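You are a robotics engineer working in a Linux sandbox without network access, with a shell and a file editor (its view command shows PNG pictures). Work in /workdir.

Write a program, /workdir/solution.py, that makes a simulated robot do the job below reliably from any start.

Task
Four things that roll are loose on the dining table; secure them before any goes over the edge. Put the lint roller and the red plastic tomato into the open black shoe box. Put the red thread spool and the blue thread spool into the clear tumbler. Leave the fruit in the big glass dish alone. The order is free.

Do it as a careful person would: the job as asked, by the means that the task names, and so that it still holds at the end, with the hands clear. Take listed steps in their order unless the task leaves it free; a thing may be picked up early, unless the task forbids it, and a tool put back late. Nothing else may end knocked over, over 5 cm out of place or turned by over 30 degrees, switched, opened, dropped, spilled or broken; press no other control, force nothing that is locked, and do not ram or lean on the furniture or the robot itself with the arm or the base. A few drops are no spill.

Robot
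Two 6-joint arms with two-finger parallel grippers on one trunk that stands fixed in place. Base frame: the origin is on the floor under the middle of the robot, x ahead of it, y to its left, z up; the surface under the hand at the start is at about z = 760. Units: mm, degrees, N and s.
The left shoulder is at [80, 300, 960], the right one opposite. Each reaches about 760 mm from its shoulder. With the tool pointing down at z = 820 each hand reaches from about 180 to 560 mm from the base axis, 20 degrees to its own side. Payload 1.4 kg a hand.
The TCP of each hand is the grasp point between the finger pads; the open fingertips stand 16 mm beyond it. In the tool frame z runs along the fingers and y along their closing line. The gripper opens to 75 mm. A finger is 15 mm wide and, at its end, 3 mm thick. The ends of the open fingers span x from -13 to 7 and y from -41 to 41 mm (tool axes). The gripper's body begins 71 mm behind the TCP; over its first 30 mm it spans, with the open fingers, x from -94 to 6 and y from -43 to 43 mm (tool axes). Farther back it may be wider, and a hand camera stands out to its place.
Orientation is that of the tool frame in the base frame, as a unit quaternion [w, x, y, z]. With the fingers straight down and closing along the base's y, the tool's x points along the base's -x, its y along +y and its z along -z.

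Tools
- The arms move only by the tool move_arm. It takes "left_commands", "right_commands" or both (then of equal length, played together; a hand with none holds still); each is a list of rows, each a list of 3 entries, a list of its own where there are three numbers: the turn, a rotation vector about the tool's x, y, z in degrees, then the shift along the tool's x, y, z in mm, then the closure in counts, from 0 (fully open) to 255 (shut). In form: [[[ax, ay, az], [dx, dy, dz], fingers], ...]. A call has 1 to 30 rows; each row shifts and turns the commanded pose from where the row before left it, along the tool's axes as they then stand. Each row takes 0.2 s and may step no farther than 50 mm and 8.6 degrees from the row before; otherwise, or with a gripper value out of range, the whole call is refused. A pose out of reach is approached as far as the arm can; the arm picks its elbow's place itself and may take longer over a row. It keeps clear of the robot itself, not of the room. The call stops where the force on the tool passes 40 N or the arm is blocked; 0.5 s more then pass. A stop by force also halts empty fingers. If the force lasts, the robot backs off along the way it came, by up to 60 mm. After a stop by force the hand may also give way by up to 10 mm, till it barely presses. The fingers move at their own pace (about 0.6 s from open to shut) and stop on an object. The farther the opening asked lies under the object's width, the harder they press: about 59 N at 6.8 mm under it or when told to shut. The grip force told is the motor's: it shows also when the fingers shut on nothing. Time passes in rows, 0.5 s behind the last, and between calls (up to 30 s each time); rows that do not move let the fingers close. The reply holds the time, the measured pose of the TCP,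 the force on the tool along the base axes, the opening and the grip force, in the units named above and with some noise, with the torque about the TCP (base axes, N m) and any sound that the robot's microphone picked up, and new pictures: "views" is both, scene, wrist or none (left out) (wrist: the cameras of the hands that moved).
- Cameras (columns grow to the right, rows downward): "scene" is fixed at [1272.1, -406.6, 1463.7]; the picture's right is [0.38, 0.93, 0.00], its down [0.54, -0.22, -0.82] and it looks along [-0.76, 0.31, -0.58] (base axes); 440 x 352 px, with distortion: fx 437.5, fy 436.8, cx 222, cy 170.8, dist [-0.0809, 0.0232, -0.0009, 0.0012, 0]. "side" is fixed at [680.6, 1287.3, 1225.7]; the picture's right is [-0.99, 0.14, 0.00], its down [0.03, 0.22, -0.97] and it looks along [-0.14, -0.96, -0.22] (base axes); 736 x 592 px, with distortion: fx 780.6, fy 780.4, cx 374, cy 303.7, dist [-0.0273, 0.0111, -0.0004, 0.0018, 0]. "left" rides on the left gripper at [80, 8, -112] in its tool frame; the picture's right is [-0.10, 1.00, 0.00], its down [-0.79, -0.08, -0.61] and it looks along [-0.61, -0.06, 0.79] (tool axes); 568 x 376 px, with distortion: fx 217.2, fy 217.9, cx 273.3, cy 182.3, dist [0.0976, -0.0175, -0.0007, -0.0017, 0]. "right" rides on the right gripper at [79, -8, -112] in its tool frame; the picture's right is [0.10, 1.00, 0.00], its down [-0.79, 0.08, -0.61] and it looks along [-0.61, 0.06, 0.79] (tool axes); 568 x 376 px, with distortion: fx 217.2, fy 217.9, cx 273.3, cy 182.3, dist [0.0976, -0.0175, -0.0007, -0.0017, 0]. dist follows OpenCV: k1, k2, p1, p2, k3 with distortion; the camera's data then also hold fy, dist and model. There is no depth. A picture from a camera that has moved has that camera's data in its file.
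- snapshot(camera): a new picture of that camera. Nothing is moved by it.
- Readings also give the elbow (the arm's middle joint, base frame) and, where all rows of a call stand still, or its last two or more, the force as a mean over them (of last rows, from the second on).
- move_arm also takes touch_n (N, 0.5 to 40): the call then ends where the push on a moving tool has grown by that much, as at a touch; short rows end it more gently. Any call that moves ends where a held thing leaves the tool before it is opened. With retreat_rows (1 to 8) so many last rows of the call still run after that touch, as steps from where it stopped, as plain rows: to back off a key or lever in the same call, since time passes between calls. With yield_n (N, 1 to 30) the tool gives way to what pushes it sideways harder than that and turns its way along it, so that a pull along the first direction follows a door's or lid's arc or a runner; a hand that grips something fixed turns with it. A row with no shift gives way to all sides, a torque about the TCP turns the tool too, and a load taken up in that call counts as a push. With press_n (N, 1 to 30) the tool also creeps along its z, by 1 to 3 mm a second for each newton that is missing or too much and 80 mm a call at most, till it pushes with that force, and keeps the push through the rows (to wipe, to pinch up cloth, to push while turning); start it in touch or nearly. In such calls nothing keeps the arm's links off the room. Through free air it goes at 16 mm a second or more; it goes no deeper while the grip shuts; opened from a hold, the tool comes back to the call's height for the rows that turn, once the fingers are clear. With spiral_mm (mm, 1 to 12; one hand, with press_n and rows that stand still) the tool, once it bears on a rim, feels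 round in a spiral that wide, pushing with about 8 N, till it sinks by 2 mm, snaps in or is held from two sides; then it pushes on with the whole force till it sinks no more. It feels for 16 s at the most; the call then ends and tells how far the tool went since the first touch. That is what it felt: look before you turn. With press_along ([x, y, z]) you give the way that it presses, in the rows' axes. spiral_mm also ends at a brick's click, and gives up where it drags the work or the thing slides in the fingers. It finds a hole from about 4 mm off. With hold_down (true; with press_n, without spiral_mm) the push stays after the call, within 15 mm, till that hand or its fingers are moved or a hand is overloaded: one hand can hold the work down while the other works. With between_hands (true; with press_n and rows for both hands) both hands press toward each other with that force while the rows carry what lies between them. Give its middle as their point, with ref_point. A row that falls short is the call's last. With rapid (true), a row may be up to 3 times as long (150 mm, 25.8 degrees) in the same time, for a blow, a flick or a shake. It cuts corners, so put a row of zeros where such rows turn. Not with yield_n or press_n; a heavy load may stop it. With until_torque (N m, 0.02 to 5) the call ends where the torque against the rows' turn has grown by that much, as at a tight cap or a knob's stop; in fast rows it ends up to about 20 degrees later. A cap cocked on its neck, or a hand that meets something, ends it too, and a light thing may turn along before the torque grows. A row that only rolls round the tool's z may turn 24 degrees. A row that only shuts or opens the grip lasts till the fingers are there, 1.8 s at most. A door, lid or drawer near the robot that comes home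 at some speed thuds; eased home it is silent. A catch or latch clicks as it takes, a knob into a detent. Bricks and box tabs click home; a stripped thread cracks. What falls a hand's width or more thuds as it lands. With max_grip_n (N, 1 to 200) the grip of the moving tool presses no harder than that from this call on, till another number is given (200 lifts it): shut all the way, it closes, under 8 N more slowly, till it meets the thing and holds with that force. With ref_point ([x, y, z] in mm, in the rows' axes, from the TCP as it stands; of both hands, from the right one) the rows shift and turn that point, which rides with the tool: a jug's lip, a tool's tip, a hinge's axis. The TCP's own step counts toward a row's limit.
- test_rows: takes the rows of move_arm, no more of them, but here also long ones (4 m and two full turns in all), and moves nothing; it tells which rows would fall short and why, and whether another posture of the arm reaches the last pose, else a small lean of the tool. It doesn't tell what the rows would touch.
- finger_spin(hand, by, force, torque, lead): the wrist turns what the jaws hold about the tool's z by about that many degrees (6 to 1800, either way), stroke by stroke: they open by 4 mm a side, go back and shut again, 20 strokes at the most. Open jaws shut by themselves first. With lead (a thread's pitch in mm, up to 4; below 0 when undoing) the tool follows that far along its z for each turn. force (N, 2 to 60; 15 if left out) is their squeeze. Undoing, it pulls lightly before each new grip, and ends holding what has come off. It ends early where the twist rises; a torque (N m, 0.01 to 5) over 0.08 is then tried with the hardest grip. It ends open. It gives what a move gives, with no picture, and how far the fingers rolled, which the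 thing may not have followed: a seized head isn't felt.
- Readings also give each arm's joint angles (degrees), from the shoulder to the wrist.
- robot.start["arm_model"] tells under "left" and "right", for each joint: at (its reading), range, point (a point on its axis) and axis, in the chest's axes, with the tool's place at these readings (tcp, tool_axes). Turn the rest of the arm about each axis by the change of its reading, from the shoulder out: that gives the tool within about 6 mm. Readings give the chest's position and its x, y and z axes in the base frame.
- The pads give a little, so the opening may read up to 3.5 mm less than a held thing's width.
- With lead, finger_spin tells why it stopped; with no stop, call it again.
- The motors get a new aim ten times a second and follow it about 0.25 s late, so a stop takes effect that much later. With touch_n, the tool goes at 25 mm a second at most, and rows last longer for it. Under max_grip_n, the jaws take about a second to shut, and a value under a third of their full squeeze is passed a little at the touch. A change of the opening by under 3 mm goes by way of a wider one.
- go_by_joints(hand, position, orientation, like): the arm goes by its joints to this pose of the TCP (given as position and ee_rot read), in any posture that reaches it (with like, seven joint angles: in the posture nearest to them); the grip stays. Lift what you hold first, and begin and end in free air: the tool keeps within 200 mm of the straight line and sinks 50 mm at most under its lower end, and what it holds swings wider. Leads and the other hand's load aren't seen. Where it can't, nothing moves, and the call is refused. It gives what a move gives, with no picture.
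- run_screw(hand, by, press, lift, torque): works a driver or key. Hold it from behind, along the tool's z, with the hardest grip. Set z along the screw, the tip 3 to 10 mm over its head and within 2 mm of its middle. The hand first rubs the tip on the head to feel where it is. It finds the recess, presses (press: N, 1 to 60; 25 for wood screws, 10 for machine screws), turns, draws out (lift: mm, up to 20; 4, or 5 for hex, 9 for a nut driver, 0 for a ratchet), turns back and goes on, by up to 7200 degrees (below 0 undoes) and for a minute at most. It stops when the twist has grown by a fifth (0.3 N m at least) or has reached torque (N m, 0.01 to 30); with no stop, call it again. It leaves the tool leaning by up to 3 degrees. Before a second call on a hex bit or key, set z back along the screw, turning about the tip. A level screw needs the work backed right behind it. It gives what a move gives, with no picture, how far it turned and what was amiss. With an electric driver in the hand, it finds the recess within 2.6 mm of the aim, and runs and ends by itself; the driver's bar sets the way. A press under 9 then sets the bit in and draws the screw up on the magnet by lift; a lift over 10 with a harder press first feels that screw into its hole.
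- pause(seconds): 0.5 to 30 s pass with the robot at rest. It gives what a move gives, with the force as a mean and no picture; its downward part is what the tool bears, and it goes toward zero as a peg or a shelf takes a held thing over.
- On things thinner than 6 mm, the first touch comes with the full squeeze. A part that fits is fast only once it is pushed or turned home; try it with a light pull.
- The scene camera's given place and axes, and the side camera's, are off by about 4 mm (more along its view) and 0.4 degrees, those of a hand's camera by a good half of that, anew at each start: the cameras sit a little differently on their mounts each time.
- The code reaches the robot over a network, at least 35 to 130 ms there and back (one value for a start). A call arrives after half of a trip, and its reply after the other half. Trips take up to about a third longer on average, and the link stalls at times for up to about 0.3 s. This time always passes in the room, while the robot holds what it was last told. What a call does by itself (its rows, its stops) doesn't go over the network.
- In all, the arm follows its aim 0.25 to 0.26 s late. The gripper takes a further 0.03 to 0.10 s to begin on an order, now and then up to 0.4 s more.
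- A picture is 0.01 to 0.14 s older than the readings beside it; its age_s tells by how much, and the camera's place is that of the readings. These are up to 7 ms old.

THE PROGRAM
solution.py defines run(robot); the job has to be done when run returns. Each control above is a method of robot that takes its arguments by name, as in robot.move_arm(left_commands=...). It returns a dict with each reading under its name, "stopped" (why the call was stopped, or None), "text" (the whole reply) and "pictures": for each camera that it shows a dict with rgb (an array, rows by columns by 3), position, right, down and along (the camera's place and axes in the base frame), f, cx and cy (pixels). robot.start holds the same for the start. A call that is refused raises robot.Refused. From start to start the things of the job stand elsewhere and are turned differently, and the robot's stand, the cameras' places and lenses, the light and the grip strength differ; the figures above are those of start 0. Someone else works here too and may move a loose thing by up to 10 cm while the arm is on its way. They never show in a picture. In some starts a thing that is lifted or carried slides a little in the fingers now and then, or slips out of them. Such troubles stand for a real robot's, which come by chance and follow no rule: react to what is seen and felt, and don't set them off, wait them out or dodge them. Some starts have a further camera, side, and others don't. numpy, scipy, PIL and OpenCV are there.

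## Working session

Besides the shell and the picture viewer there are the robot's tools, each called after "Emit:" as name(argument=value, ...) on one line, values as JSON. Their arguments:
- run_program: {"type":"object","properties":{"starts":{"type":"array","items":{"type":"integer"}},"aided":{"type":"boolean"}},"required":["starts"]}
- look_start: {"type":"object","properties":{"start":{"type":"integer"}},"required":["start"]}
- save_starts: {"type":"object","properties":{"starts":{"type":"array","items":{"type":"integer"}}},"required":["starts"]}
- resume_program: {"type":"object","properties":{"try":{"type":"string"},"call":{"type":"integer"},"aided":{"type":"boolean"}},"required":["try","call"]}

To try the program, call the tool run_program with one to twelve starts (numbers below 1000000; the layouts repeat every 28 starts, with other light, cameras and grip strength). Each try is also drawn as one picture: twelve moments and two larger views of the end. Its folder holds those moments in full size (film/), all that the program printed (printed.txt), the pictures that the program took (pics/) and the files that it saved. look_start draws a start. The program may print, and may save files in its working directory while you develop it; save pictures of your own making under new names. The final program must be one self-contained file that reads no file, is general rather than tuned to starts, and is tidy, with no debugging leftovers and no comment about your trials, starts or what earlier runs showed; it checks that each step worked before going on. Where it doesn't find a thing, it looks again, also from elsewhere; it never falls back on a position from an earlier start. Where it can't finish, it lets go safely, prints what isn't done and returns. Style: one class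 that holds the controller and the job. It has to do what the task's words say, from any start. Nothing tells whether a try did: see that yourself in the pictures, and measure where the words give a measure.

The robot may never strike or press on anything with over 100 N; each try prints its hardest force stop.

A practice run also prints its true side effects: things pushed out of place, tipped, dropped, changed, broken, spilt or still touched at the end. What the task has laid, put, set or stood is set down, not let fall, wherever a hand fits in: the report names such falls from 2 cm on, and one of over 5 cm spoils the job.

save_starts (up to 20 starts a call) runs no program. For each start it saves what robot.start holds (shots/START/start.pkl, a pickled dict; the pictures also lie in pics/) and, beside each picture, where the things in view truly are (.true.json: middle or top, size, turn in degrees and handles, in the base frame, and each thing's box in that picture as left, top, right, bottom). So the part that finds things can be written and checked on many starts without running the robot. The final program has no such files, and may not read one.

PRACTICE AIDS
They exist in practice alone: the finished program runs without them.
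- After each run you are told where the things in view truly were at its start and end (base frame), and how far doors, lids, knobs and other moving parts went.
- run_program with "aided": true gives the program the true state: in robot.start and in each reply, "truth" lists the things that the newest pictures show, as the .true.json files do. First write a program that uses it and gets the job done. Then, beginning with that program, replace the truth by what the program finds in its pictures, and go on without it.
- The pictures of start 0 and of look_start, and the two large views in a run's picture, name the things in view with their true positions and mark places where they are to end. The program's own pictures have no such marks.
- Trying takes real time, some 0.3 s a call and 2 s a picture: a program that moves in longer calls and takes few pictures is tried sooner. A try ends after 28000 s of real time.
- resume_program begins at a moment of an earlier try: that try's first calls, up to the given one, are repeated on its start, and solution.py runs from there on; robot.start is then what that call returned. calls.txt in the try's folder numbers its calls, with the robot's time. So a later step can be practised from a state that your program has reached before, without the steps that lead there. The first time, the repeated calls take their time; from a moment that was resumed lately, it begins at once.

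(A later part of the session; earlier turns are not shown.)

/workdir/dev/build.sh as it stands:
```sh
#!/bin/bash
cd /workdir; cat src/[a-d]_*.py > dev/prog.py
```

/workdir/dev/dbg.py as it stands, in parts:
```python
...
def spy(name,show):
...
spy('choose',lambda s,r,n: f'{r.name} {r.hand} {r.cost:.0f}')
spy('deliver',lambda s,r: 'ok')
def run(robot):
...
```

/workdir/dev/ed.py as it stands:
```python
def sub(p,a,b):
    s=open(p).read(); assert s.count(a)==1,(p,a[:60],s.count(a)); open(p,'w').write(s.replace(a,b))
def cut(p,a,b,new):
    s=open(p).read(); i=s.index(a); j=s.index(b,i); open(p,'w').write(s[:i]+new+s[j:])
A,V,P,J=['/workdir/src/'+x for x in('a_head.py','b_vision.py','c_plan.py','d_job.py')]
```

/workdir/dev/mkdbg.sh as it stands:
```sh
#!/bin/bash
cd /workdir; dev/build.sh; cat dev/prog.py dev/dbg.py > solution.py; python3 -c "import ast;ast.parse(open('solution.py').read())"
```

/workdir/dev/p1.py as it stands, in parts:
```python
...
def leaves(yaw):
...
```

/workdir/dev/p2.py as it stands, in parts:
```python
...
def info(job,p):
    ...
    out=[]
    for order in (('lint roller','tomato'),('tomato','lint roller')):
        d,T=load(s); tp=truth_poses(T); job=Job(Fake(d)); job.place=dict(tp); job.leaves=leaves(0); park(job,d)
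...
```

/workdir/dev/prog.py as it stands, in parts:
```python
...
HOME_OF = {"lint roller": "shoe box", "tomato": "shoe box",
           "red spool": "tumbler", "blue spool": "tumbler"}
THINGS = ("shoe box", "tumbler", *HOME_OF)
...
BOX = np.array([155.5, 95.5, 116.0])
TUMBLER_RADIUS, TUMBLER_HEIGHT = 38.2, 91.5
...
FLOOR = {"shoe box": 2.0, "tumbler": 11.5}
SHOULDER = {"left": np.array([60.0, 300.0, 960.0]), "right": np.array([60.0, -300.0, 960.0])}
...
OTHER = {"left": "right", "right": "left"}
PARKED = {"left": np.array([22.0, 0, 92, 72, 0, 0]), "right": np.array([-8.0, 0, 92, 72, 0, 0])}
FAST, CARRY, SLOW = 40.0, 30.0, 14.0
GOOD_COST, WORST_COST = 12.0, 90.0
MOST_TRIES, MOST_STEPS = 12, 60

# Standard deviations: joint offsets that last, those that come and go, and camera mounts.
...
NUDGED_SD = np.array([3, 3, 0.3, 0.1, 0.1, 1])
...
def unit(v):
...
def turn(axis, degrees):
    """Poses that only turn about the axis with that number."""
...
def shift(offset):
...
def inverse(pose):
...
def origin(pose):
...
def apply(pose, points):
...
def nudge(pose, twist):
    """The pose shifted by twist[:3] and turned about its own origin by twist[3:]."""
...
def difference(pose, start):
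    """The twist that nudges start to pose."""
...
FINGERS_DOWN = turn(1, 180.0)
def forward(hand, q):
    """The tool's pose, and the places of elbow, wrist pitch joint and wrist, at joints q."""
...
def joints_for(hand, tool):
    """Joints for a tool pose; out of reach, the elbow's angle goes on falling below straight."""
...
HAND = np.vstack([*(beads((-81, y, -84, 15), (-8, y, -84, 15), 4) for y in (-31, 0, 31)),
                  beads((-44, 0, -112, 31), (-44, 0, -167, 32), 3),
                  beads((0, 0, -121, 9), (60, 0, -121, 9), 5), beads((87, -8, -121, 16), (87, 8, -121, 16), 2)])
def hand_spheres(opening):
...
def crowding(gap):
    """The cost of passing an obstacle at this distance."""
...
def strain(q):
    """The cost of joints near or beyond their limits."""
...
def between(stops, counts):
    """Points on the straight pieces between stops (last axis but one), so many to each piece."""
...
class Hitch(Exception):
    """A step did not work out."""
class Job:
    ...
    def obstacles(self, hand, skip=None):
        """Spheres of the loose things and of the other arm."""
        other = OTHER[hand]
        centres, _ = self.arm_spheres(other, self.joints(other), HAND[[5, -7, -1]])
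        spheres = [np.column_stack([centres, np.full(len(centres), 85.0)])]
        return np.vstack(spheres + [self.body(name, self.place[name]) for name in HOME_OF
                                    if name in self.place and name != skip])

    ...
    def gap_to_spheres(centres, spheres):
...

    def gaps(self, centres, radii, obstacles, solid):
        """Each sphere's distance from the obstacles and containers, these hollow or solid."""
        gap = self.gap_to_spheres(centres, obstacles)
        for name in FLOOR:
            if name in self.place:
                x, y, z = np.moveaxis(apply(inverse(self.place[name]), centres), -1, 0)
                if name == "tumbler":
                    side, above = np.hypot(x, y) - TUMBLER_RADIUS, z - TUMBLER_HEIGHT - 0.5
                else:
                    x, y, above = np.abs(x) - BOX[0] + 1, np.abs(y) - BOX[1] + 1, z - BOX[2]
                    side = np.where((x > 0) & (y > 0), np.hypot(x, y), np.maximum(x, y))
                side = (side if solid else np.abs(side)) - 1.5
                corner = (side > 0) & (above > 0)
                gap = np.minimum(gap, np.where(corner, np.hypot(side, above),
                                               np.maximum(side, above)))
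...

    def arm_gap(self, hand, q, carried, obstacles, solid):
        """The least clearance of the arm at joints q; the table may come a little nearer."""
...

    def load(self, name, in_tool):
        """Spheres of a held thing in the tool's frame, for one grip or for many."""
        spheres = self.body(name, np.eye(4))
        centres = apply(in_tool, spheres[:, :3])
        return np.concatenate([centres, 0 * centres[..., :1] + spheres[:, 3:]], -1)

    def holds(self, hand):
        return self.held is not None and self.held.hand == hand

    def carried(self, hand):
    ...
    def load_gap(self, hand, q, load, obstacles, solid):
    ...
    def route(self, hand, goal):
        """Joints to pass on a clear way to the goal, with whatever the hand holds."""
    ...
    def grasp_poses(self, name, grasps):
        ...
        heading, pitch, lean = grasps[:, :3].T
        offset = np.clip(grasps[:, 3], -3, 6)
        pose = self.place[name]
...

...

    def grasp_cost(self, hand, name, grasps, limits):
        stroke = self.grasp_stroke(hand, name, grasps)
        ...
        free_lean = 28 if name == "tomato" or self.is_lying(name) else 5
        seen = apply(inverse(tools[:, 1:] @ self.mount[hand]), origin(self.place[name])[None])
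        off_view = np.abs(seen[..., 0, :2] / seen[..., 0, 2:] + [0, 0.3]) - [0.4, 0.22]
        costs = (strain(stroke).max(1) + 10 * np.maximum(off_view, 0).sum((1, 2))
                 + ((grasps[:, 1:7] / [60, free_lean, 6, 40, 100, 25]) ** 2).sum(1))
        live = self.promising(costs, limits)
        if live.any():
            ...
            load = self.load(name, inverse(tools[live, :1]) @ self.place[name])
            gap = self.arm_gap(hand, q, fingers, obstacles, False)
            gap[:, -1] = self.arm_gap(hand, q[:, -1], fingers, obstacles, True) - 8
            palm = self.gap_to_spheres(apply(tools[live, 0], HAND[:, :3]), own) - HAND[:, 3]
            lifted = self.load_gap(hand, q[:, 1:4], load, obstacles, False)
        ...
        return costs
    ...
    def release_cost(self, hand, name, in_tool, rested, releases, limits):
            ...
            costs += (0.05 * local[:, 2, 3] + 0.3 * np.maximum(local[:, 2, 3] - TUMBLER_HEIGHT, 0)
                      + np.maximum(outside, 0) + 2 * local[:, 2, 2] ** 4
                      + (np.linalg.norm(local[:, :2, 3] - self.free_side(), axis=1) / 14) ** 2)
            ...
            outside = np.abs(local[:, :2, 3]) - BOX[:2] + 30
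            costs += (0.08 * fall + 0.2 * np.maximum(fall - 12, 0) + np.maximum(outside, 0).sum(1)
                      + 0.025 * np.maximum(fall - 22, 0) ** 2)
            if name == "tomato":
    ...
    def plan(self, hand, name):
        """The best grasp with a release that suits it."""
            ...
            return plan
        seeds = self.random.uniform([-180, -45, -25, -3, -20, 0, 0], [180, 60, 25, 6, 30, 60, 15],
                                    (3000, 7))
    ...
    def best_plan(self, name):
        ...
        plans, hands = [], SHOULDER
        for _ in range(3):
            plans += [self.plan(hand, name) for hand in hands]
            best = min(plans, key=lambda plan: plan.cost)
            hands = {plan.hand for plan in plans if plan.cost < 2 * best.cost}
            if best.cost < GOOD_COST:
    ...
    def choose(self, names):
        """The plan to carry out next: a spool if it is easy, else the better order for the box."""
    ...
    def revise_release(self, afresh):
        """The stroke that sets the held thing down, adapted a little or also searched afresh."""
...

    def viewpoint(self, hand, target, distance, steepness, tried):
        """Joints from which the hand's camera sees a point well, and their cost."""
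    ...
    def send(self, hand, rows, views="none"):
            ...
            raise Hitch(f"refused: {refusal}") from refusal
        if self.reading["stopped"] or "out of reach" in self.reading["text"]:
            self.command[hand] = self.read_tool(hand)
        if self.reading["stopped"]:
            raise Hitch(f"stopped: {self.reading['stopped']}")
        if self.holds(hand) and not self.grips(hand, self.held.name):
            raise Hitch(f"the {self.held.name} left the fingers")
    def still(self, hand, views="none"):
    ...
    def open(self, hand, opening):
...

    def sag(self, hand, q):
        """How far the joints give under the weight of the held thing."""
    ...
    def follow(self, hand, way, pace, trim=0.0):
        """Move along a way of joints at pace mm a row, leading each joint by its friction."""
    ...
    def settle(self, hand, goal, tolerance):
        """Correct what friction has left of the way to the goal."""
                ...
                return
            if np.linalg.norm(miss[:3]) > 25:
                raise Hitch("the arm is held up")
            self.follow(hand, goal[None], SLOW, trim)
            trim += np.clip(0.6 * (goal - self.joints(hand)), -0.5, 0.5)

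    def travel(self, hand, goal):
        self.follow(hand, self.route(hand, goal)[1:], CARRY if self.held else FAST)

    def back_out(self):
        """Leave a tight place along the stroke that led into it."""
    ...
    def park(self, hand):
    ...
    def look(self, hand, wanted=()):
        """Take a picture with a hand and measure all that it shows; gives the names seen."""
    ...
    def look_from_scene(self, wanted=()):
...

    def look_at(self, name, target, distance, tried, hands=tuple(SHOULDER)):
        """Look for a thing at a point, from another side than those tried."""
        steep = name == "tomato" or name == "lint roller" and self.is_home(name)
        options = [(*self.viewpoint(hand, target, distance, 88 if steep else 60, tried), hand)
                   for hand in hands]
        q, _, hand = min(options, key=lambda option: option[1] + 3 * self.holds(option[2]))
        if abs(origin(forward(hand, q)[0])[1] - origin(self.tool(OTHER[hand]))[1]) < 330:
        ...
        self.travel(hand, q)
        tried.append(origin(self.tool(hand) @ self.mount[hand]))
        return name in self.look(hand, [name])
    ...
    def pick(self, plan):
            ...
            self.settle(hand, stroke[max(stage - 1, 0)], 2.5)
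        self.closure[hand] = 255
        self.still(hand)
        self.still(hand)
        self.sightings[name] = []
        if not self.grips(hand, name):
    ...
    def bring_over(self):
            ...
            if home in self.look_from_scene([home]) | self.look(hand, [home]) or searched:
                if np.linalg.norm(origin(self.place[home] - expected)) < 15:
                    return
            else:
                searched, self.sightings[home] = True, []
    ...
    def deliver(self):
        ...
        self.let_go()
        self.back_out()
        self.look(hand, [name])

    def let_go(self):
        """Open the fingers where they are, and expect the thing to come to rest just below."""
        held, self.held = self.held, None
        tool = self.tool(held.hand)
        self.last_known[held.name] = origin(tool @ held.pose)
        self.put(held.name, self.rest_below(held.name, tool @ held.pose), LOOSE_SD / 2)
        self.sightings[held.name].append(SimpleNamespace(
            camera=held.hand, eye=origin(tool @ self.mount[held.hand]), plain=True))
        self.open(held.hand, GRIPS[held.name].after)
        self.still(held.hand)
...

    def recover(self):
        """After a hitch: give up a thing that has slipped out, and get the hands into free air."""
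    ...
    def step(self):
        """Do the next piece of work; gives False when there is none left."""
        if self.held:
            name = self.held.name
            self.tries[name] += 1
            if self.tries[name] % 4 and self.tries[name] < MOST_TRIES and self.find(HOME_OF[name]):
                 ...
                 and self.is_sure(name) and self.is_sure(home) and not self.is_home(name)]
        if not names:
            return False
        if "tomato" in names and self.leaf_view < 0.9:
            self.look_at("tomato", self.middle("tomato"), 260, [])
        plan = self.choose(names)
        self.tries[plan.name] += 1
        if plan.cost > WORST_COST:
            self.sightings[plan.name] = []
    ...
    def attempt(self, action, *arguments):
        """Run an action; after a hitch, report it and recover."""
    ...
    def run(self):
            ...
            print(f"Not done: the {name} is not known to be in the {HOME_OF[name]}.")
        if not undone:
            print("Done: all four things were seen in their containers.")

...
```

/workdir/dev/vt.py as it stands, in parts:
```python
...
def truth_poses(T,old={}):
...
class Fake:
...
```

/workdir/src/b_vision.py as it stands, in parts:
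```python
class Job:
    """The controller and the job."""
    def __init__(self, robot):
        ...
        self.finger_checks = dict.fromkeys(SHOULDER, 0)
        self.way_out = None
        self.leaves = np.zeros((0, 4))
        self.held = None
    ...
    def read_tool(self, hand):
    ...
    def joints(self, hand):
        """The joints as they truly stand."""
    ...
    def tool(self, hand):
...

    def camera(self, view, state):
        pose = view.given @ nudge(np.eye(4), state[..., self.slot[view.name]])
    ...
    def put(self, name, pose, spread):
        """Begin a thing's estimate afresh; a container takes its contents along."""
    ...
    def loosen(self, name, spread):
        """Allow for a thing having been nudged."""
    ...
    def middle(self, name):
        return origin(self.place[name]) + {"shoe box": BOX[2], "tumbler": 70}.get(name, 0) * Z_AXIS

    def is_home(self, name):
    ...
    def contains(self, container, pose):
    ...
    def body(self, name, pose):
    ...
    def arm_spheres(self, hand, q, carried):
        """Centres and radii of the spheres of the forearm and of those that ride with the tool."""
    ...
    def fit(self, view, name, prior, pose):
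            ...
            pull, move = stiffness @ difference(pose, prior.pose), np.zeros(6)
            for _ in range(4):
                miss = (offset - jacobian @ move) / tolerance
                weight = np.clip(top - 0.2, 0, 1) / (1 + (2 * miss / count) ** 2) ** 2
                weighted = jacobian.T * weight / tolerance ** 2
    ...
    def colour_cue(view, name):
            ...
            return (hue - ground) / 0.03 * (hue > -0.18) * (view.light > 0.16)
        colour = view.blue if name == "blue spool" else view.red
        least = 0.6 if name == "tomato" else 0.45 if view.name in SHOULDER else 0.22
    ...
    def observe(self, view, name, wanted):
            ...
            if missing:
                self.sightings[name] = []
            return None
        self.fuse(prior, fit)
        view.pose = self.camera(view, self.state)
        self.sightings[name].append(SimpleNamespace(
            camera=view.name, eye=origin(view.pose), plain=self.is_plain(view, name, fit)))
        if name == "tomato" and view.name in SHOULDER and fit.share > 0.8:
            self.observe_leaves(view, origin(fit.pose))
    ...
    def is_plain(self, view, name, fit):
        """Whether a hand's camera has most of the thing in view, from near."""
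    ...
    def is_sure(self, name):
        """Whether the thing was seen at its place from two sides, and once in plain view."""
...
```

```bash
cd /workdir/dev; export OMP_NUM_THREADS=1; cp -r ../src /tmp/src_v7; cat > e1.py <<'E'
from ed import *
sub(A,'GOOD_COST, WORST_COST = 12.0, 90.0\nMOST_TRIES, MOST_STEPS = 12, 60\n','''GOOD_COST, POOR_COST, WORST_COST = 12.0, 18.0, 75.0
MOST_TRIES, MOST_SLIDES, MOST_STEPS = 12, 3, 60
EASY_REACH, FARTHEST_SLIDE, WALL_OPENING = 490.0, 70.0, 44.0
''')
sub(V,'''        self.way_out = None
        self.leaves''','''        self.caution = dict.fromkeys(HOME_OF, 0.0)
        self.bad_sights = {name: [] for name in HOME_OF}
        self.box_stood = None
        self.slides = 0
        self.way_out = None
        self.leaves''')
sub(P,'''        """Spheres of the loose things and of the other arm."""
        other = OTHER[hand]
        centres, _ = self.arm_spheres(other, self.joints(other), HAND[[5, -7, -1]])
''','''        """Spheres of the loose things and of the other arm, which is parked for work on a thing."""
        other = OTHER[hand]
        q = PARKED[other] if skip else self.joints(other)
        centres, _ = self.arm_spheres(other, q, HAND[[5, -7, -1]])
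''')
cut(P,'    def gaps(self','    def arm_gap','''    def gap_to_container(self, name, centres, solid):
        x, y, z = np.moveaxis(apply(inverse(self.place[name]), centres), -1, 0)
        if name == "tumbler":
            side, above = np.hypot(x, y) - TUMBLER_RADIUS, z - TUMBLER_HEIGHT - 0.5
        else:
            x, y, above = np.abs(x) - BOX[0] + 1, np.abs(y) - BOX[1] + 1, z - BOX[2]
            side = np.where((x > 0) & (y > 0), np.hypot(x, y), np.maximum(x, y))
        side = (side if solid else np.abs(side)) - 1.5
        return np.where((side > 0) & (above > 0), np.hypot(side, above), np.maximum(side, above))

    def gaps(self, centres, radii, obstacles, solid):
        """Each sphere's distance from the obstacles and containers, these hollow or solid."""
        gap = self.gap_to_spheres(centres, obstacles)
        for name in FLOOR.keys() & self.place.keys():
            gap = np.minimum(gap, self.gap_to_container(name, centres, solid))
        return gap - radii

''')
cut(P,'    def load(self','    def holds','''    def load(self, name, in_tool):
        """Spheres of a held thing in the tool's frame, the wider the more it could swing there."""
        spheres = self.body(name, np.eye(4))
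        centres = apply(in_tool, spheres[:, :3])
        lever = np.linalg.norm(centres.reshape((-1,) + spheres[:, :3].shape), axis=-1).mean(0)
        radii = spheres[:, 3] + 0.1 * np.maximum(lever - 70, 0)
        return np.concatenate([centres, 0 * centres[..., :1] + radii[:, None]], -1)

''')
sub(P,'offset = np.clip(grasps[:, 3], -3, 6)','offset = np.clip(grasps[:, 3], -3, 5)')
sub(P,'''        seen = apply(inverse(tools[:, 1:] @ self.mount[hand]), origin(self.place[name])[None])
        off_view = np.abs(seen[..., 0, :2] / seen[..., 0, 2:] + [0, 0.3]) - [0.4, 0.22]
        costs = (strain(stroke).max(1) + 10 * np.maximum(off_view, 0).sum((1, 2))
                 + ((grasps[:, 1:7] / [60, free_lean, 6, 40, 100, 25]) ** 2).sum(1))
''','''        costs = (strain(stroke).max(1) + self.sight_cost(name, tools[:, 1:] @ self.mount[hand]).sum(1)
                 + ((grasps[:, 1:7] / [60, free_lean, 4, 40, 100, 25]) ** 2).sum(1))
''')
sub(P,'    def grasp_cost(self','''    def sight_cost(self, name, cameras):
        """The cost of cameras that have a thing off their middle, or from a side that hides it."""
        pose = self.place[name]
        seen = origin(inverse(cameras) @ pose)
        off_view = np.abs(seen[..., :2] / seen[..., 2:] + [0, 0.3]) - [0.4, 0.22]
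        costs = 10 * np.maximum(off_view, 0).sum(-1)
        for sight in self.bad_sights[name] + [pose[:3, 2]] * (HOME_OF[name] == "tumbler"):
            costs += 8 * np.exp(50 * (np.abs(unit(origin(cameras - pose)) @ sight) - 1))
        return costs

    def grasp_cost(self''')
sub(P,'+ np.maximum(outside, 0) + 2 * local','+ 3 * np.maximum(outside, 0) + 2 * local')
sub(P,'''            costs += (0.08 * fall + 0.2 * np.maximum(fall - 12, 0) + np.maximum(outside, 0).sum(1)
                      + 0.025 * np.maximum(fall - 22, 0) ** 2)''','''            costs += (0.08 * fall + 0.2 * np.maximum(fall - 12, 0) + 2 * np.maximum(fall - 44, 0)
                      + 0.025 * np.maximum(fall - 22, 0) ** 2 + 5 * np.maximum(outside, 0).sum(1))''')
sub(P,'''            gap = self.arm_gap(hand, q, fingers, obstacles, False)
            carried = self.load_gap(hand, q, load, obstacles, False)
''','''            gap = self.arm_gap(hand, q, fingers, obstacles, False) - self.caution[name]
            carried = self.load_gap(hand, q, load, obstacles, False) - 2 * self.caution[name]
''')
sub(P,'[180, 60, 25, 6, 30, 60, 15]','[180, 60, 25, 5, 30, 60, 15]')
sub(P,'    def viewpoint(self','''    def way_nearer(self):
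        """A clear shift that brings a far box nearer by a useful length, or None."""
        here = origin(self.place["shoe box"])
        stood = here if self.box_stood is None else self.box_stood
        reach = self.gap_to_container("shoe box", (SHOULDER["left"] * [1, 1, 0])[None], True)[0]
        longest = min(reach - EASY_REACH, FARTHEST_SLIDE - np.linalg.norm(here - stood))
        spheres = [self.body(name, self.place[name]) for name in HOME_OF
                   if name in self.place and not self.contains("shoe box", self.place[name])]
        if "tumbler" in self.place:
            spheres.append([[*self.middle("tumbler"), TUMBLER_RADIUS]])
        spheres, inward = np.vstack(spheres), unit(-here * [1, 1, 0])
        options = []
        for heading in (0, 30, -30):
            offsets = np.outer(np.arange(0, longest + 1, 5), turn(2, heading)[:3, :3] @ inward)
            gaps = self.gap_to_container("shoe box", spheres[:, :3] - offsets[:, None], True)
            clear = (gaps >= np.minimum(gaps[:1] - 3, spheres[:, 3] + 40)).all(1)
            options += list(offsets[np.logical_and.accumulate(clear)])
        return max((offset for offset in options if offset @ inward > 20),
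                   key=lambda offset: offset @ inward, default=None)

    def wall_stroke(self, hand, grips):
        rise = np.tile([45.0, 0, 0], (len(grips), 1))
        return self.stroke(hand, self.place["shoe box"] @ grips, np.zeros(len(grips)), 40, rise)

    def wall_grip(self, offset):
        """The hand, and its pose in the box's frame, for sliding the box by one of its walls."""
        grips = np.array([
            turn(2, 90.0 * side) @ shift([BOX[side % 2] - 1, along, BOX[2] - 12])
            @ turn(2, heading) @ turn(1, pitch) @ FINGERS_DOWN
            for side in range(4) for along in np.linspace(-1, 1, 9) * (BOX[1 - side % 2] - 25)
            for heading in (90, -90) for pitch in range(-60, 61, 10)])
        box, fingers, options = self.place["shoe box"], hand_spheres(WALL_OPENING), []
        for hand in SHOULDER:
            costs, obstacles = 3 * (1 + grips[:, 2, 2]), self.obstacles(hand, "shoe box")
            for self.place["shoe box"] in (shift(offset) @ box, box):
                q = between(self.wall_stroke(hand, grips), [2, 2])
                gap = self.arm_gap(hand, q, fingers, obstacles, False).min(1)
                top = self.arm_gap(hand, q[:, -1], fingers, obstacles, True)
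                costs += 2 * strain(q).max(1) + crowding(gap) + crowding(top - 5)
            options.append((costs.min(), hand, grips[costs.argmin()]))
        cost, hand, grip = min(options, key=lambda option: option[0])
        if cost > WORST_COST / 2:
            raise Hitch("no good way to take hold of the shoe box")
        return hand, grip

    def viewpoint(self''')

sub(J,'''        if self.reading["stopped"] or "out of reach" in self.reading["text"]:
            self.command[hand] = self.read_tool(hand)
        if self.reading["stopped"]:
            raise''','''        if self.reading["stopped"]:
            self.command[hand] = self.read_tool(hand)
            raise''')
sub(J,'''    def sag(self''','''    def shut(self, hand):
        self.closure[hand] = 255
        self.still(hand)
        self.still(hand)

    def sag(self''')
sub(J,'''        self.closure[hand] = 255
        self.still(hand)
        self.still(hand)
        self.sightings''','''        self.shut(hand)
        self.sightings''')
sub(J,'''        self.follow(hand, self.route(hand, goal)[1:], CARRY if self.held else FAST)
''','''        """Go through free air, where a wide miss shows that the robot has cut a command short."""
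        self.follow(hand, self.route(hand, goal)[1:], CARRY if self.held else FAST)
        miss = difference(self.tool(hand), forward(hand, goal)[0])
        if np.linalg.norm(miss * [1, 1, 1, 4, 4, 4]) > 15:
            self.command[hand] = nudge(self.command[hand], miss)
            self.follow(hand, goal[None], SLOW)
''')
sub(J,'''        steep = name == "tomato" or name == "lint roller" and self.is_home(name)
        options = [(*self.viewpoint(hand, target, distance, 88 if steep else 60, tried), hand)
                   for hand in hands]
''','''        steepness = 88 if name == "tomato" else 72 if self.is_home(name) else 60
        options = [(*self.viewpoint(hand, target, distance, steepness, tried), hand)
                   for hand in SHOULDER]
''')
sub(J,'def look_at(self, name, target, distance, tried, hands=tuple(SHOULDER)):','def look_at(self, name, target, distance, tried):')
sub(J,'''                self.sightings[name] = []
                raise Hitch(f"the {name} is not where it was")''','''                self.sightings[name] = []
                self.bad_sights[name].append(unit(self.eye(hand) - origin(expected)))
                raise Hitch(f"the {name} is not where it was")''')
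sub(J,'tried.append(origin(self.tool(hand) @ self.mount[hand]))','tried.append(self.eye(hand))')
sub(J,'''        self.sightings[held.name].append(SimpleNamespace(
            camera=held.hand, eye=origin(tool @ self.mount[held.hand]), plain=True))
''','''        self.sightings[held.name].append(SimpleNamespace(eye=self.eye(held.hand), plain=True))
''')
sub(V,'''        self.sightings[name].append(SimpleNamespace(
            camera=view.name, eye=origin(view.pose), plain=self.is_plain(view, name, fit)))
''','''        self.sightings[name].append(SimpleNamespace(eye=origin(view.pose),
                                                    plain=self.is_plain(view, name, fit)))
''')
sub(V,'    def camera(self, view, state):','''    def eye(self, hand):
        return origin(self.tool(hand) @ self.mount[hand])

    def camera(self, view, state):''')
sub(J,'''        for _ in range(4):
            self.travel(hand, self.revise_release(True)[2])''','''        for _ in range(4):
            self.park(OTHER[hand])
            self.travel(hand, self.revise_release(True)[2])''')
sub(J,'''                if np.linalg.norm(origin(self.place[home] - expected)) < 15:
                    return
''','''                if np.linalg.norm(origin(self.place[home] - expected)) < 15:
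                    return
''')
sub(J,'''            if np.linalg.norm(miss[:3]) > 25:
                raise Hitch("the arm is held up")''','''            if np.linalg.norm(miss[:3]) > 25:
                if self.holds(hand):
                    self.caution[self.held.name] = min(self.caution[self.held.name] + 2, 6)
                raise Hitch("the arm is held up")''')
sub(J,'''    def recover(self):''','''    def slide_box(self, offset):
        """Pinch a wall of the box and slide it over the table; it is then measured anew."""
        self.slides += 1
        hand, grip = self.wall_grip(offset)
        self.park(OTHER[hand])
        self.open(hand, WALL_OPENING)
        self.travel(hand, self.wall_stroke(hand, grip[None])[0, 2])
        expected = self.place["shoe box"]
        self.loosen("shoe box", NUDGED_SD)
        self.look_from_scene(["shoe box"])
        self.look(hand, ["shoe box"])
        if np.linalg.norm(origin(self.place["shoe box"] - expected)) > 20:
            raise Hitch("the shoe box has moved")
        stroke = self.wall_stroke(hand, grip[None])[0]
        self.way_out = hand, stroke
        self.follow(hand, stroke[::-1], SLOW)
        self.settle(hand, stroke[0], 4)
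        self.shut(hand)
        if self.box_stood is None:
            self.box_stood = origin(self.place["shoe box"])
        way = shift(np.outer([0.25, 0.5, 0.75, 1], offset)) @ self.tool(hand)
        self.put("shoe box", shift(offset) @ self.place["shoe box"], 3 * NUDGED_SD)
        self.way_out = hand, self.wall_stroke(hand, grip[None])[0]
        self.follow(hand, joints_for(hand, way), SLOW / 2)
        self.open(hand, WALL_OPENING)
        self.still(hand)
        self.back_out()

    def way_back(self):
        """The shift that returns a box that was drawn nearer to its place, or None."""
        if self.box_stood is not None and self.is_sure("shoe box"):
            offset = (self.box_stood - origin(self.place["shoe box"])) * [1, 1, 0]
            if np.linalg.norm(offset) > 20:
                return offset
        return None

    def recover(self):''')
sub(J,'''        self.back_out()

    def put_back''','''        self.back_out()
        for hand in SHOULDER:
            q = self.joints(hand)
            if self.arm_gap(hand, q, self.carried(hand), self.obstacles(hand), True) < 5:
                self.follow(hand, (q - [0, 6, 0, 0, 0, 0])[None], SLOW)

    def put_back''')
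sub(J,'''        if not names:
            return False
''','''        if not names:
            offset = self.way_back()
            if offset is None or self.slides > MOST_SLIDES + 2:
                return False
            self.slide_box(offset)
            return True
''')
sub(J,'''        self.tries[plan.name] += 1
        if plan.cost''','''        if plan.cost > POOR_COST and HOME_OF[plan.name] == "shoe box" and self.slides < MOST_SLIDES:
            offset = self.way_nearer()
            if offset is not None:
                self.slide_box(offset)
                return True
        self.tries[plan.name] += 1
        if plan.cost''')
sub(J,'''        if self.held:
            self.attempt(self.put_back)
''','''        for _ in range(3):
            if self.held:
                self.attempt(self.put_back)
''')
sub(J,'''        if not undone:
''','''        if self.way_back() is not None:
            print("Not done: the shoe box is not back at its place.")
        elif not undone:
''')
sub('dbg.py',"spy('deliver',","spy('wall_grip',lambda s,r,o: f'{o} {r[0]} {origin(r[1])} {r[1][:3,2]*100}')\nspy('slide_box',lambda s,r,o: print('slid',o) or 'ok')\nspy('deliver',")
E
python3 e1.py; ./build.sh; cat > p4.py <<'E'
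from p2 import *
for s in eval(sys.argv[1]):
    d,T=load(s); tp=truth_poses(T); job=Job(Fake(d)); job.place=dict(tp); job.leaves=leaves(0); park(job,d)
    for n in ('red spool','blue spool'): job.place[n]=shift(origin(tp['tumbler'])+[0,0,30])
    names=['lint roller','tomato']; out=[]; t0=time.time()
    while names:
        p=job.choose(names)
        if p.cost>POOR_COST and job.slides<3:
            o=job.way_nearer()
            if o is not None:
                h,g=job.wall_grip(o); job.slides+=1
                if job.box_stood is None: job.box_stood=origin(job.place['shoe box'])
                q=job.wall_stroke(h,g[None])[0]
                out.append(f'[c{p.cost:.0f} slide {o[:2].round()} {h[0]} {origin(g)[:2].round()} elb{q[:,2].min():.0f} tilt{np.degrees(np.arccos(-g[2,2])):.0f}]')
                job.put('shoe box',shift(o)@job.place['shoe box'],NUDGED_SD); continue
        t,rest=info(job,p); out.append(t.split(' t-')[0].split(' roll')[0]); names.remove(p.name)
        if rest is not None: job.place[p.name]=rest
    print(s,' | '.join(out),f'{time.time()-t0:.0f}s',flush=True)
E
(timeout 570 python3 p4.py "[10,17,2,3,18,19,11,7,0,1,4,5,6,8]" > p3_0.txt &  timeout 570 python3 p4.py "[9,12,13,14,15,16,20,21,22,23,24,25,26,27]" > p3_38.txt; wait); cat p3_0.txt p3_38.txt
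```

```text
10 lin r c33 f33 g6/6 t26 | [c60 slide [-70.   3.] r [-65.  94.] elb42 tilt60] | tom l c12 f21 g9/9 t50 61s
17 [c19 slide [-62. -32.] r [154. -35.] elb54 tilt40] | lin r c3 f11 g19/20 t2 | tom l c17 f25 g6/9 t72 80s
2 lin r c16 f24 g6/12 t20 | tom l c13 f24 g8/12 t46 44s
3 lin l c30 f35 g5/9 t28 | [c30 slide [-70.  -3.] l [-98.  94.] elb59 tilt50] | tom l c9 f14 g9/11 t57 59s
18 lin l c23 f35 g6/9 | tom l c17 f28 g9/8 t66 50s
19 lin l c12 f24 g7/9 | tom l c11 f21 g9/10 t52 38s
11 lin l c24 f36 g5/12 | tom l c10 f19 g7/11 t83 34s
7 lin r c6 f10 g9/20 t6 | tom l c11 f17 g9/13 t50 12s
0 lin l c7 f9 g9/15 t9 | tom l c5 f11 g16/18 t74 16s
1 lin l c1 f9 g17/24 t1 | tom l c6 f7 g12/10 t75 14s
4 lin l c2 f7 g16/19 t5 | tom l c10 f10 g13/9 t39 15s
5 lin l c3 f7 g10/20 t7 | tom l c8 f13 g11/10 t66 15s
6 lin l c6 f11 g10/15 | tom l c4 f9 g15/15 t80 15s
8 lin l c3 f8 g12/22 t8 | tom l c7 f9 g15/9 t63 23s
9 lin r c3 f6 g15/20 t0 | tom l c5 f6 g14/13 t85 14s
12 lin l c2 f11 g16/22 t5 | tom l c6 f12 g9/11 t82 12s
13 lin l c3 f12 g13/20 | tom l c5 f10 g12/17 t60 12s
14 lin l c3 f6 g14/24 t7 | tom l c6 f10 g14/12 t76 14s
15 lin l c10 f24 g7/13 | tom l c12 f22 g10/10 t66 40s
16 lin l c7 f15 g9/21 t7 | tom l c10 f13 g9/12 t39 13s
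20 lin l c10 f20 g8/13 t15 | tom l c7 f10 g9/17 t57 18s
21 lin l c2 f9 g20/23 t6 | tom l c6 f6 g13/11 t74 19s
22 lin l c6 f13 g9/16 t5 | tom l c7 f12 g10/12 t68 11s
23 lin l c3 f6 g16/22 t3 | tom l c5 f7 g12/15 t81 14s
24 lin l c4 f4 g10/15 t8 | tom l c5 f11 g17/13 t69 13s
25 lin r c4 f9 g13/20 t10 | tom l c11 f22 g9/10 t82 13s
26 lin l c4 f8 g8/21 t9 | tom l c8 f8 g11/13 t46 12s
27 lin l c2 f9 g18/22 t2 | tom l c5 f6 g15/12 t74 14s
```

```bash
cd /workdir; dev/mkdbg.sh
```

```text
(no output)
```

Emit:
run_program(starts=[10,17,3], aided=true)

```text
start 10: the program ran to its end; ended at 309 s after 153 calls; force stops 0; side effects: none; picture: runs/009_start10/film.png
truly, at the start (base frame, mm): thread spool middle [497.0, -231.0, 781.0], turned 73.0 degrees; tumbler middle [597.0, -253.0, 806.0], turned 103.0 degrees; thread spool middle [590.0, -410.0, 781.0], turned 108.0 degrees; plastic tomato middle [569.0, 293.0, 796.0], turned 91.0 degrees; shoe box middle [767.0, -37.0, 818.0], turned 18.0 degrees; lint roller middle [523.0, -42.0, 785.0], turned -76.0 degrees; roll of the lint roller middle [536.0, -91.0, 785.0], turned to 0.0 degrees (shut 0.0, open 360.0)
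truly, at the end (base frame, mm): thread spool middle [594.0, -264.0, 786.0], turned 75.0 degrees; tumbler middle [597.0, -253.0, 806.0], turned 103.0 degrees; thread spool middle [597.0, -240.0, 809.0], turned 138.0 degrees; plastic tomato middle [705.0, -98.0, 801.0], turned 119.0 degrees; shoe box middle [767.0, -35.0, 818.0], turned 18.0 degrees; lint roller middle [733.0, -22.0, 789.0], turned 171.0 degrees
truly, parts that move: roll of the lint roller turns from 0 (shut) to 360 (open) degrees: 0 at the start, 0 to 8.4 on the way, 8.4 at the end
release red  r at [ 592.5 -249.8  851.8] tilt 46
release blue r at [ 597.5 -243.   837.3] tilt 80
release lint r at [714.8 -32.3 823.5] tilt -20
slid [-69.9   2.9   0. ]
release toma l at [622.4 -88.4 805.2] tilt 63
slid [72. -5. -0.]
Done: all four things were seen in their containers.
calls 154 pics 57 t 308.7

start 17: the program ran to its end; ended at 330 s after 154 calls; force stops 0; side effects: plastic tomato was let fall 2 cm into its place; picture: runs/009_start17/film.png
truly, at the start (base frame, mm): thread spool middle [554.0, -248.0, 781.0], turned -141.0 degrees; tumbler middle [522.0, -375.0, 806.0], turned 176.0 degrees; thread spool middle [502.0, -203.0, 781.0], turned 101.0 degrees; plastic tomato middle [596.0, 249.0, 796.0], turned -54.0 degrees; shoe box middle [712.0, -31.0, 818.0], turned -110.0 degrees; lint roller middle [460.0, -16.0, 785.0], turned 90.0 degrees; roll of the lint roller middle [460.0, 35.0, 785.0], turned to 0.0 degrees (shut 0.0, open 360.0)
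truly, at the end (base frame, mm): thread spool middle [504.0, -374.0, 793.0], turned -124.0 degrees; tumbler middle [522.0, -375.0, 806.0], turned 176.0 degrees; thread spool middle [537.0, -367.0, 793.0], turned -22.0 degrees; plastic tomato middle [747.0, 40.0, 785.0], turned -77.0 degrees; shoe box middle [716.0, -34.0, 818.0], turned -111.0 degrees; lint roller middle [722.0, -60.0, 789.0], turned -78.0 degrees
truly, parts that move: roll of the lint roller turns from 0 (shut) to 360 (open) degrees: 0 at the start, -86 to 0.1 on the way, -86 at the end
release red  r at [ 517.4 -371.1  831.2] tilt 78
release blue r at [ 526.3 -371.5  850.8] tilt 54
release toma l at [749.7  46.6 829.2] tilt 52
slid [-61.9 -32.7   0. ]
release lint r at [659.9 -87.1 818.8] tilt -17
slid [58.1 27.8  0. ]
Done: all four things were seen in their containers.
calls 155 pics 54 t 329.5

start 3: the program ran to its end; ended at 282 s after 137 calls; force stops 0; side effects: fruit tomato was dropped, not set down; plastic tomato was let fall 5 cm into its place; picture: runs/009_start3/film.png
truly, at the start (base frame, mm): thread spool middle [553.0, -27.0, 781.0], turned 87.0 degrees; tumbler middle [735.0, -166.0, 806.0], turned 22.0 degrees; thread spool middle [534.0, -310.0, 781.0], turned -155.0 degrees; plastic tomato middle [478.0, 370.0, 796.0], turned 89.0 degrees; shoe box middle [771.0, 29.0, 818.0], turned 3.0 degrees; lint roller middle [501.0, 136.0, 785.0], turned -63.0 degrees; roll of the lint roller middle [524.0, 91.0, 785.0], turned to 0.0 degrees (shut 0.0, open 360.0); remote control middle [560.0, -640.0, 769.0], turned -10.0 degrees
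truly, at the end (base frame, mm): thread spool middle [754.0, -165.0, 794.0], turned 103.0 degrees; tumbler middle [735.0, -166.0, 806.0], turned 22.0 degrees; thread spool middle [724.0, -165.0, 828.0], turned 161.0 degrees; plastic tomato middle [801.0, 23.0, 786.0], turned 145.0 degrees; shoe box middle [771.0, 30.0, 818.0], turned 3.0 degrees; lint roller middle [718.0, 44.0, 789.0], turned 34.0 degrees; remote control middle [560.0, -640.0, 769.0], turned -10.0 degrees
truly, parts that move: roll of the lint roller turns from 0 (shut) to 360 (open) degrees: 0 at the start, -0.1 to 9.1 on the way, 9.1 at the end
release red  r at [ 722.6 -172.   850.7] tilt 66
release blue r at [ 723.1 -168.5  853. ] tilt 48
release toma l at [695.3  21.5 825.5] tilt 41
release lint l at [696.9  37.  827.5] tilt 30
Done: all four things were seen in their containers.
calls 138 pics 50 t 281.7
```

```bash
cd /workdir/dev; export OMP_NUM_THREADS=1; python3 an.py 009 | cut -c1-130 | grep -v spool; grep -E "plan|choose" ../runs/009_start3/events.txt | grep -v spool| cut -c1-150;  awk -F'[][]' '$2>=86 && $2<=104' ../runs/009_start3/events.txt | grep -v "observe " | cut -c1-150
```

```text
== 009_start10
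[41] release red  r at [ 592.5 -249.8  851.8] tilt 46
[66] release blue r at [ 597.5 -243.   837.3] tilt 80
[83] pick lint roller err [-0.  -0.   0.5  0.2  1.4 -1.8] 1.7s
[95] release lint r at [714.8 -32.3 823.5] tilt -20
[96]  lint roller moved [95..96] [ 14.  15. -33.] to [733. -24. 789.] yaw 171.0
[105]  shoe box moved [104..105] [-2.  3.  0.] to [765. -34. 818.] yaw 18.0
[105]  lint roller moved [104..105] [-2.  3.  0.] to [731. -21. 789.] yaw 171.0
[107]  shoe box moved [106..107] [-65.   1.   0.] to [700. -33. 818.] yaw 18.0
[107]  lint roller moved [106..107] [-66.   1.   0.] to [665. -20. 789.] yaw 171.0
[123]  tomato moved [122..123] [ 3.  3. -1.] to [571. 297. 796.] yaw 97.0
[126] pick tomato err [ 0.7  1.1 -0.7  3.7  0.7  0.3] 1.7s
[133] release toma l at [622.4 -88.4 805.2] tilt 63
[134]  tomato moved [133..134] [ -5. -16. -11.] to [637. -95. 802.] yaw 121.0
[146]  tomato moved [145..146] [68. -3.  0.] to [704. -98. 801.] yaw 119.0
[146]  shoe box moved [145..146] [68. -3.  0.] to [767. -35. 818.] yaw 18.0
[146]  lint roller moved [145..146] [68. -3.  0.] to [733. -22. 789.] yaw 171.0
== 009_start17
[1]  !! tumbler est [847.9 572.3 760.1] true [ 522. -375.  806.]
[30] release red  r at [ 517.4 -371.1  831.2] tilt 78
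[56] release blue r at [ 526.3 -371.5  850.8] tilt 54
[75] pick tomato err [-0.6  0.3 -0.   1.   3.5 -0.1] 1.9s
[89] release toma l at [749.7  46.6 829.2] tilt 52
[90]  tomato moved [89..90] [ -2.  -5. -31.] to [719.  31. 790.] yaw -61.0
[103]  tomato moved [102..103] [3. 4. 0.] to [721.  35. 790.] yaw -62.0
[103]  shoe box moved [102..103] [2. 4. 0.] to [714. -27. 818.] yaw -110.0
[105]  tomato moved [104..105] [-58. -31.   0.] to [663.   4. 790.] yaw -62.0
[105]  shoe box moved [104..105] [-58. -31.   0.] to [656. -58. 818.] yaw -110.0
[124] pick lint roller err [ 0.5 -0.1  1.  -0.6  0.3 -1.3] 2.8s
[135] release lint r at [659.9 -87.1 818.8] tilt -17
[136]  tomato moved [135..136] [24. 11. -5.] to [687.  15. 785.] yaw -78.0
[136]  lint roller moved [135..136] [  2.  11. -27.] to [665. -83. 789.] yaw -78.0
[138]  lint roller moved [137..138] [-3. -2.  0.] to [662. -85. 789.] yaw -78.0
[147]  tomato moved [146..147] [60. 24.  0.] to [747.  39. 785.] yaw -77.0
[147]  shoe box moved [146..147] [60. 25.  0.] to [716. -34. 818.] yaw -111.0
[147]  lint roller moved [146..147] [60. 24.  0.] to [722. -60. 789.] yaw -78.0
== 009_start3
[43] release red  r at [ 722.6 -172.   850.7] tilt 66
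[70] release blue r at [ 723.1 -168.5  853. ] tilt 48
[90] pick tomato err [ 0.1 -0.1  0.7  0.8 -1.3  2.2] 1.7s
[101] release toma l at [695.3  21.5 825.5] tilt 41
[102]  tomato moved [101..102] [ 67.   5. -55.] to [781.  41. 786.] yaw 138.0
[102]  !! tomato est [695.3  21.5 794. ] true [781.  41. 786.]
[118] pick lint roller err [-0.  -0.3  1.2  0.7 -1.3  2.1] 1.8s
[129] release lint l at [696.9  37.  827.5] tilt 30
[130]  tomato moved [129..130] [ 20. -18.   0.] to [801.  23. 786.] yaw 145.0
[130]  lint roller moved [129..130] [ 11.  -1. -37.] to [718.  44. 789.] yaw 34.0
[130]  !! tomato est [755.6  18.7 794. ] true [801.  23. 786.]
[79] plan left lint roller 28.0 [-129.   11.   -3.   -3.   -6.  -14.    5.] [ 24.  44. -34.  65.  11.  -0.  58.  15.   6.  28.] 3.2s
[79] plan right lint roller 74.1 [-119.  -12.   16.    8.  -75.   58.   -3.] [ 90.  48. -51.   6.  10.   0.  54.  16.   9.  20.] 3.2s
[79] plan left lint roller 29.3 [-58.  11.   2.  -3.  -4.  45. -14.] [ 24.  45. -34.  65.  10.   0.  57.  38.  22.  13.] 3.4s
[79] plan left lint roller 29.8 [-106.   11.    4.   -4.   -9.   -4.   12.] [ 25.  44. -34.  65.   9.  -0.  56.  14.  12.   9.] 3.5s
[79] plan left tomato 49.1 [-48.  56.  13.   4.   2. -10.  27.] [-27.  59. -21.  81.  30.  39.  71.  51.  14.  13.] 3.7s
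[79] plan right tomato inf 0.2s
[79] plan left tomato 33.7 [-17.  23.  -0.  -0.  -9. -27.  -4.] [-12.  62. -12.  58.  44.  38.  44.  26.   5. -26.] 4.0s
[79] plan left tomato 35.7 [-13.  23.  -1.   3. -25.  33.  -1.] [-19.  61. -29.  69.  50.  34.  71.  40.  24.  56.] 3.9s
[79] plan left tomato 11.9 [-34.   1.  -7.   1.   3.  43.   3.] [  2.  48. -20.  66.   2.  15.  49.  -1.  12.  18.] 3.6s
[79] plan right tomato inf 0.3s
[79] plan left lint roller 125.0 [-132.    3.    3.   -1.   -0.   -4.    7.] [-89.  52.  45.  37.   6.  16.  54.  82.   8.  13.] 3.4s
[79] plan right lint roller 73.9 [-104.  -29.   20.    3.   -2.   -1.   13.] [ 92.  44. -57. -25.  38.  -3.  47.  18.   1.  37.] 3.7s
[79] plan left lint roller 118.0 [-110.    9.    4.   -1.    8.   -4.    5.] [  2.  53. -41.  63.  30.  17.  62.  37.  12.  13.] 3.4s
[79] plan right lint roller 89.0 [-137.  -22.   17.    3.    5.    9.    7.] [ 84.  74. -53.  -2. -11.  -0.  79. -27.   5.  -6.] 3.4s
[79] plan left lint roller 48.0 [-41.   5.   8.   5. -28.  43.   2.] [-95.  58.  51.  -2. -17.   0.  76. -19.   5.   3.] 3.3s
[79] plan right lint roller 70.2 [-53. -15.  17.   5. -26. -21.  18.] [ 84.  60. -55. -19.  10.  -0.  65.  16.  28. -15.] 3.6s
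[79] choose tomato left 12 49.7s
[108] plan left lint roller 59.6 [-31.  19.  -6.  -3. -17.  30.   8.] [ 16.  54. -22.  61. -16.  -0.  67.  15.   9.  18.] 3.6s
[108] plan right lint roller 85.9 [-45.  -0.  16.   0.  25.  32.   0.] [-26.  44.  35.  82.  -2.  -0.  62.  26.   8.  -3.] 3.6s
[108] plan left lint roller 73.2 [  8.  18.   1.   1. -10.   7.   1.] [ 24.  58. -32.  75.  13.   3.  76.   7.  10.  22.] 3.6s
[108] plan right lint roller 81.3 [-143.    3.   17.    0.   -4.    4.   13.] [-23.  47.  36.  78.  -6.   0.  62.  54.  19.  -1.] 3.4s
[108] plan left lint roller 56.4 [26. 20.  0. -4.  3.  9. 12.] [ 21.  55. -22.  63. -18.  -1.  64.   7.   6.   3.] 3.9s
[108] plan right lint roller 85.6 [-103.   -4.   16.    1.  -22.   16.   -1.] [-30.  42.  35.  85.   1.   0.  50.  10.  10.   2.] 3.9s
[108] choose lint roller left 56 22.2s
[86] settle [-0.6  0.1 -2.4  0.   0.4 -0. ] 0.0s
[89] follow left [453.  382.8 838.1] miss [ 0.2  1.  -1.6] F[1.3, -0.2, -1.9] w63.7 0.0s
[90] observe_held [-3.5  0.1  2.6] [ -2.2 -12.2 -99.2] 0.0s
[90] pick tomato err [ 0.1 -0.1  0.7  0.8 -1.3  2.2] 1.7s
[90] revise_release True [  2.  49. -20.  67.   2.  18.  51.   9.  11.  19.] gap 8 1.2s
[90] route left 31 0.4s
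[91] follow left [681.3  38.8 979.5] miss [-2.1  1.5 -3.8] F[-9.6, 4.9, -1.1] w63.7 0.0s
[93] observe_held [-3.2  0.4  0.1] [ -1.8 -12.2 -99.2] 0.0s
[93] revise_release False [  2.  49. -19.  70.  -1.  19.  51.  10.  10.  17.] gap 8 0.4s
[94] follow left [682.2  39.4 979.6] miss [-0.1  1.  -0.4] F[-0.8, 0.1, -0.6] w63.7 0.0s
[95] follow left [691.6  34.2 861.8] miss [ 0.6 -0.2  3.4] F[-15.2, 7.0, 0.8] w63.7 0.0s
[95] settle [ 0.6 -0.2  3.4 -0.3 -0.5 -0. ] 0.0s
[96] observe_held [-3.2  0.4  0.1] [ -1.8 -12.2 -99.2] 0.0s
[96] revise_release False [  2.  49. -19.  70.  -1.  19.  50.  10.  10.  16.] gap 8 0.4s
[97] follow left [691.9  19.6 818.8] miss [ 1.7 -0.3  3. ] F[-13.8, 6.5, 0.7] w63.7 0.0s
[98] follow left [688.3  22.5 811.2] miss [-1.9  2.6 -4.6] F[4.4, -0.6, -0.3] w63.7 0.0s
[99] follow left [692.7  18.9 823.7] miss [ 2.5 -0.9  7.9] F[-13.6, 7.0, 0.4] w63.7 0.0s
[100] follow left [689.5  20.  812.1] miss [-0.7  0.1 -3.7] F[3.0, -0.9, -0.7] w63.7 0.0s
[101] follow left [693.2  20.2 823.4] miss [2.9 0.3 7.6] F[11.8, -6.0, -0.7] w63.7 0.0s
[101] settle [ 2.9  0.3  7.6 -0.2 -0.6  0. ] 0.0s
[101] release toma l at [695.3  21.5 825.5] tilt 41
[104] follow left [681.9  39.  976.5] miss [ 0.4  0.6 -3.3] F[4.5, -1.2, 0.6] w74.9 0.0s
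```

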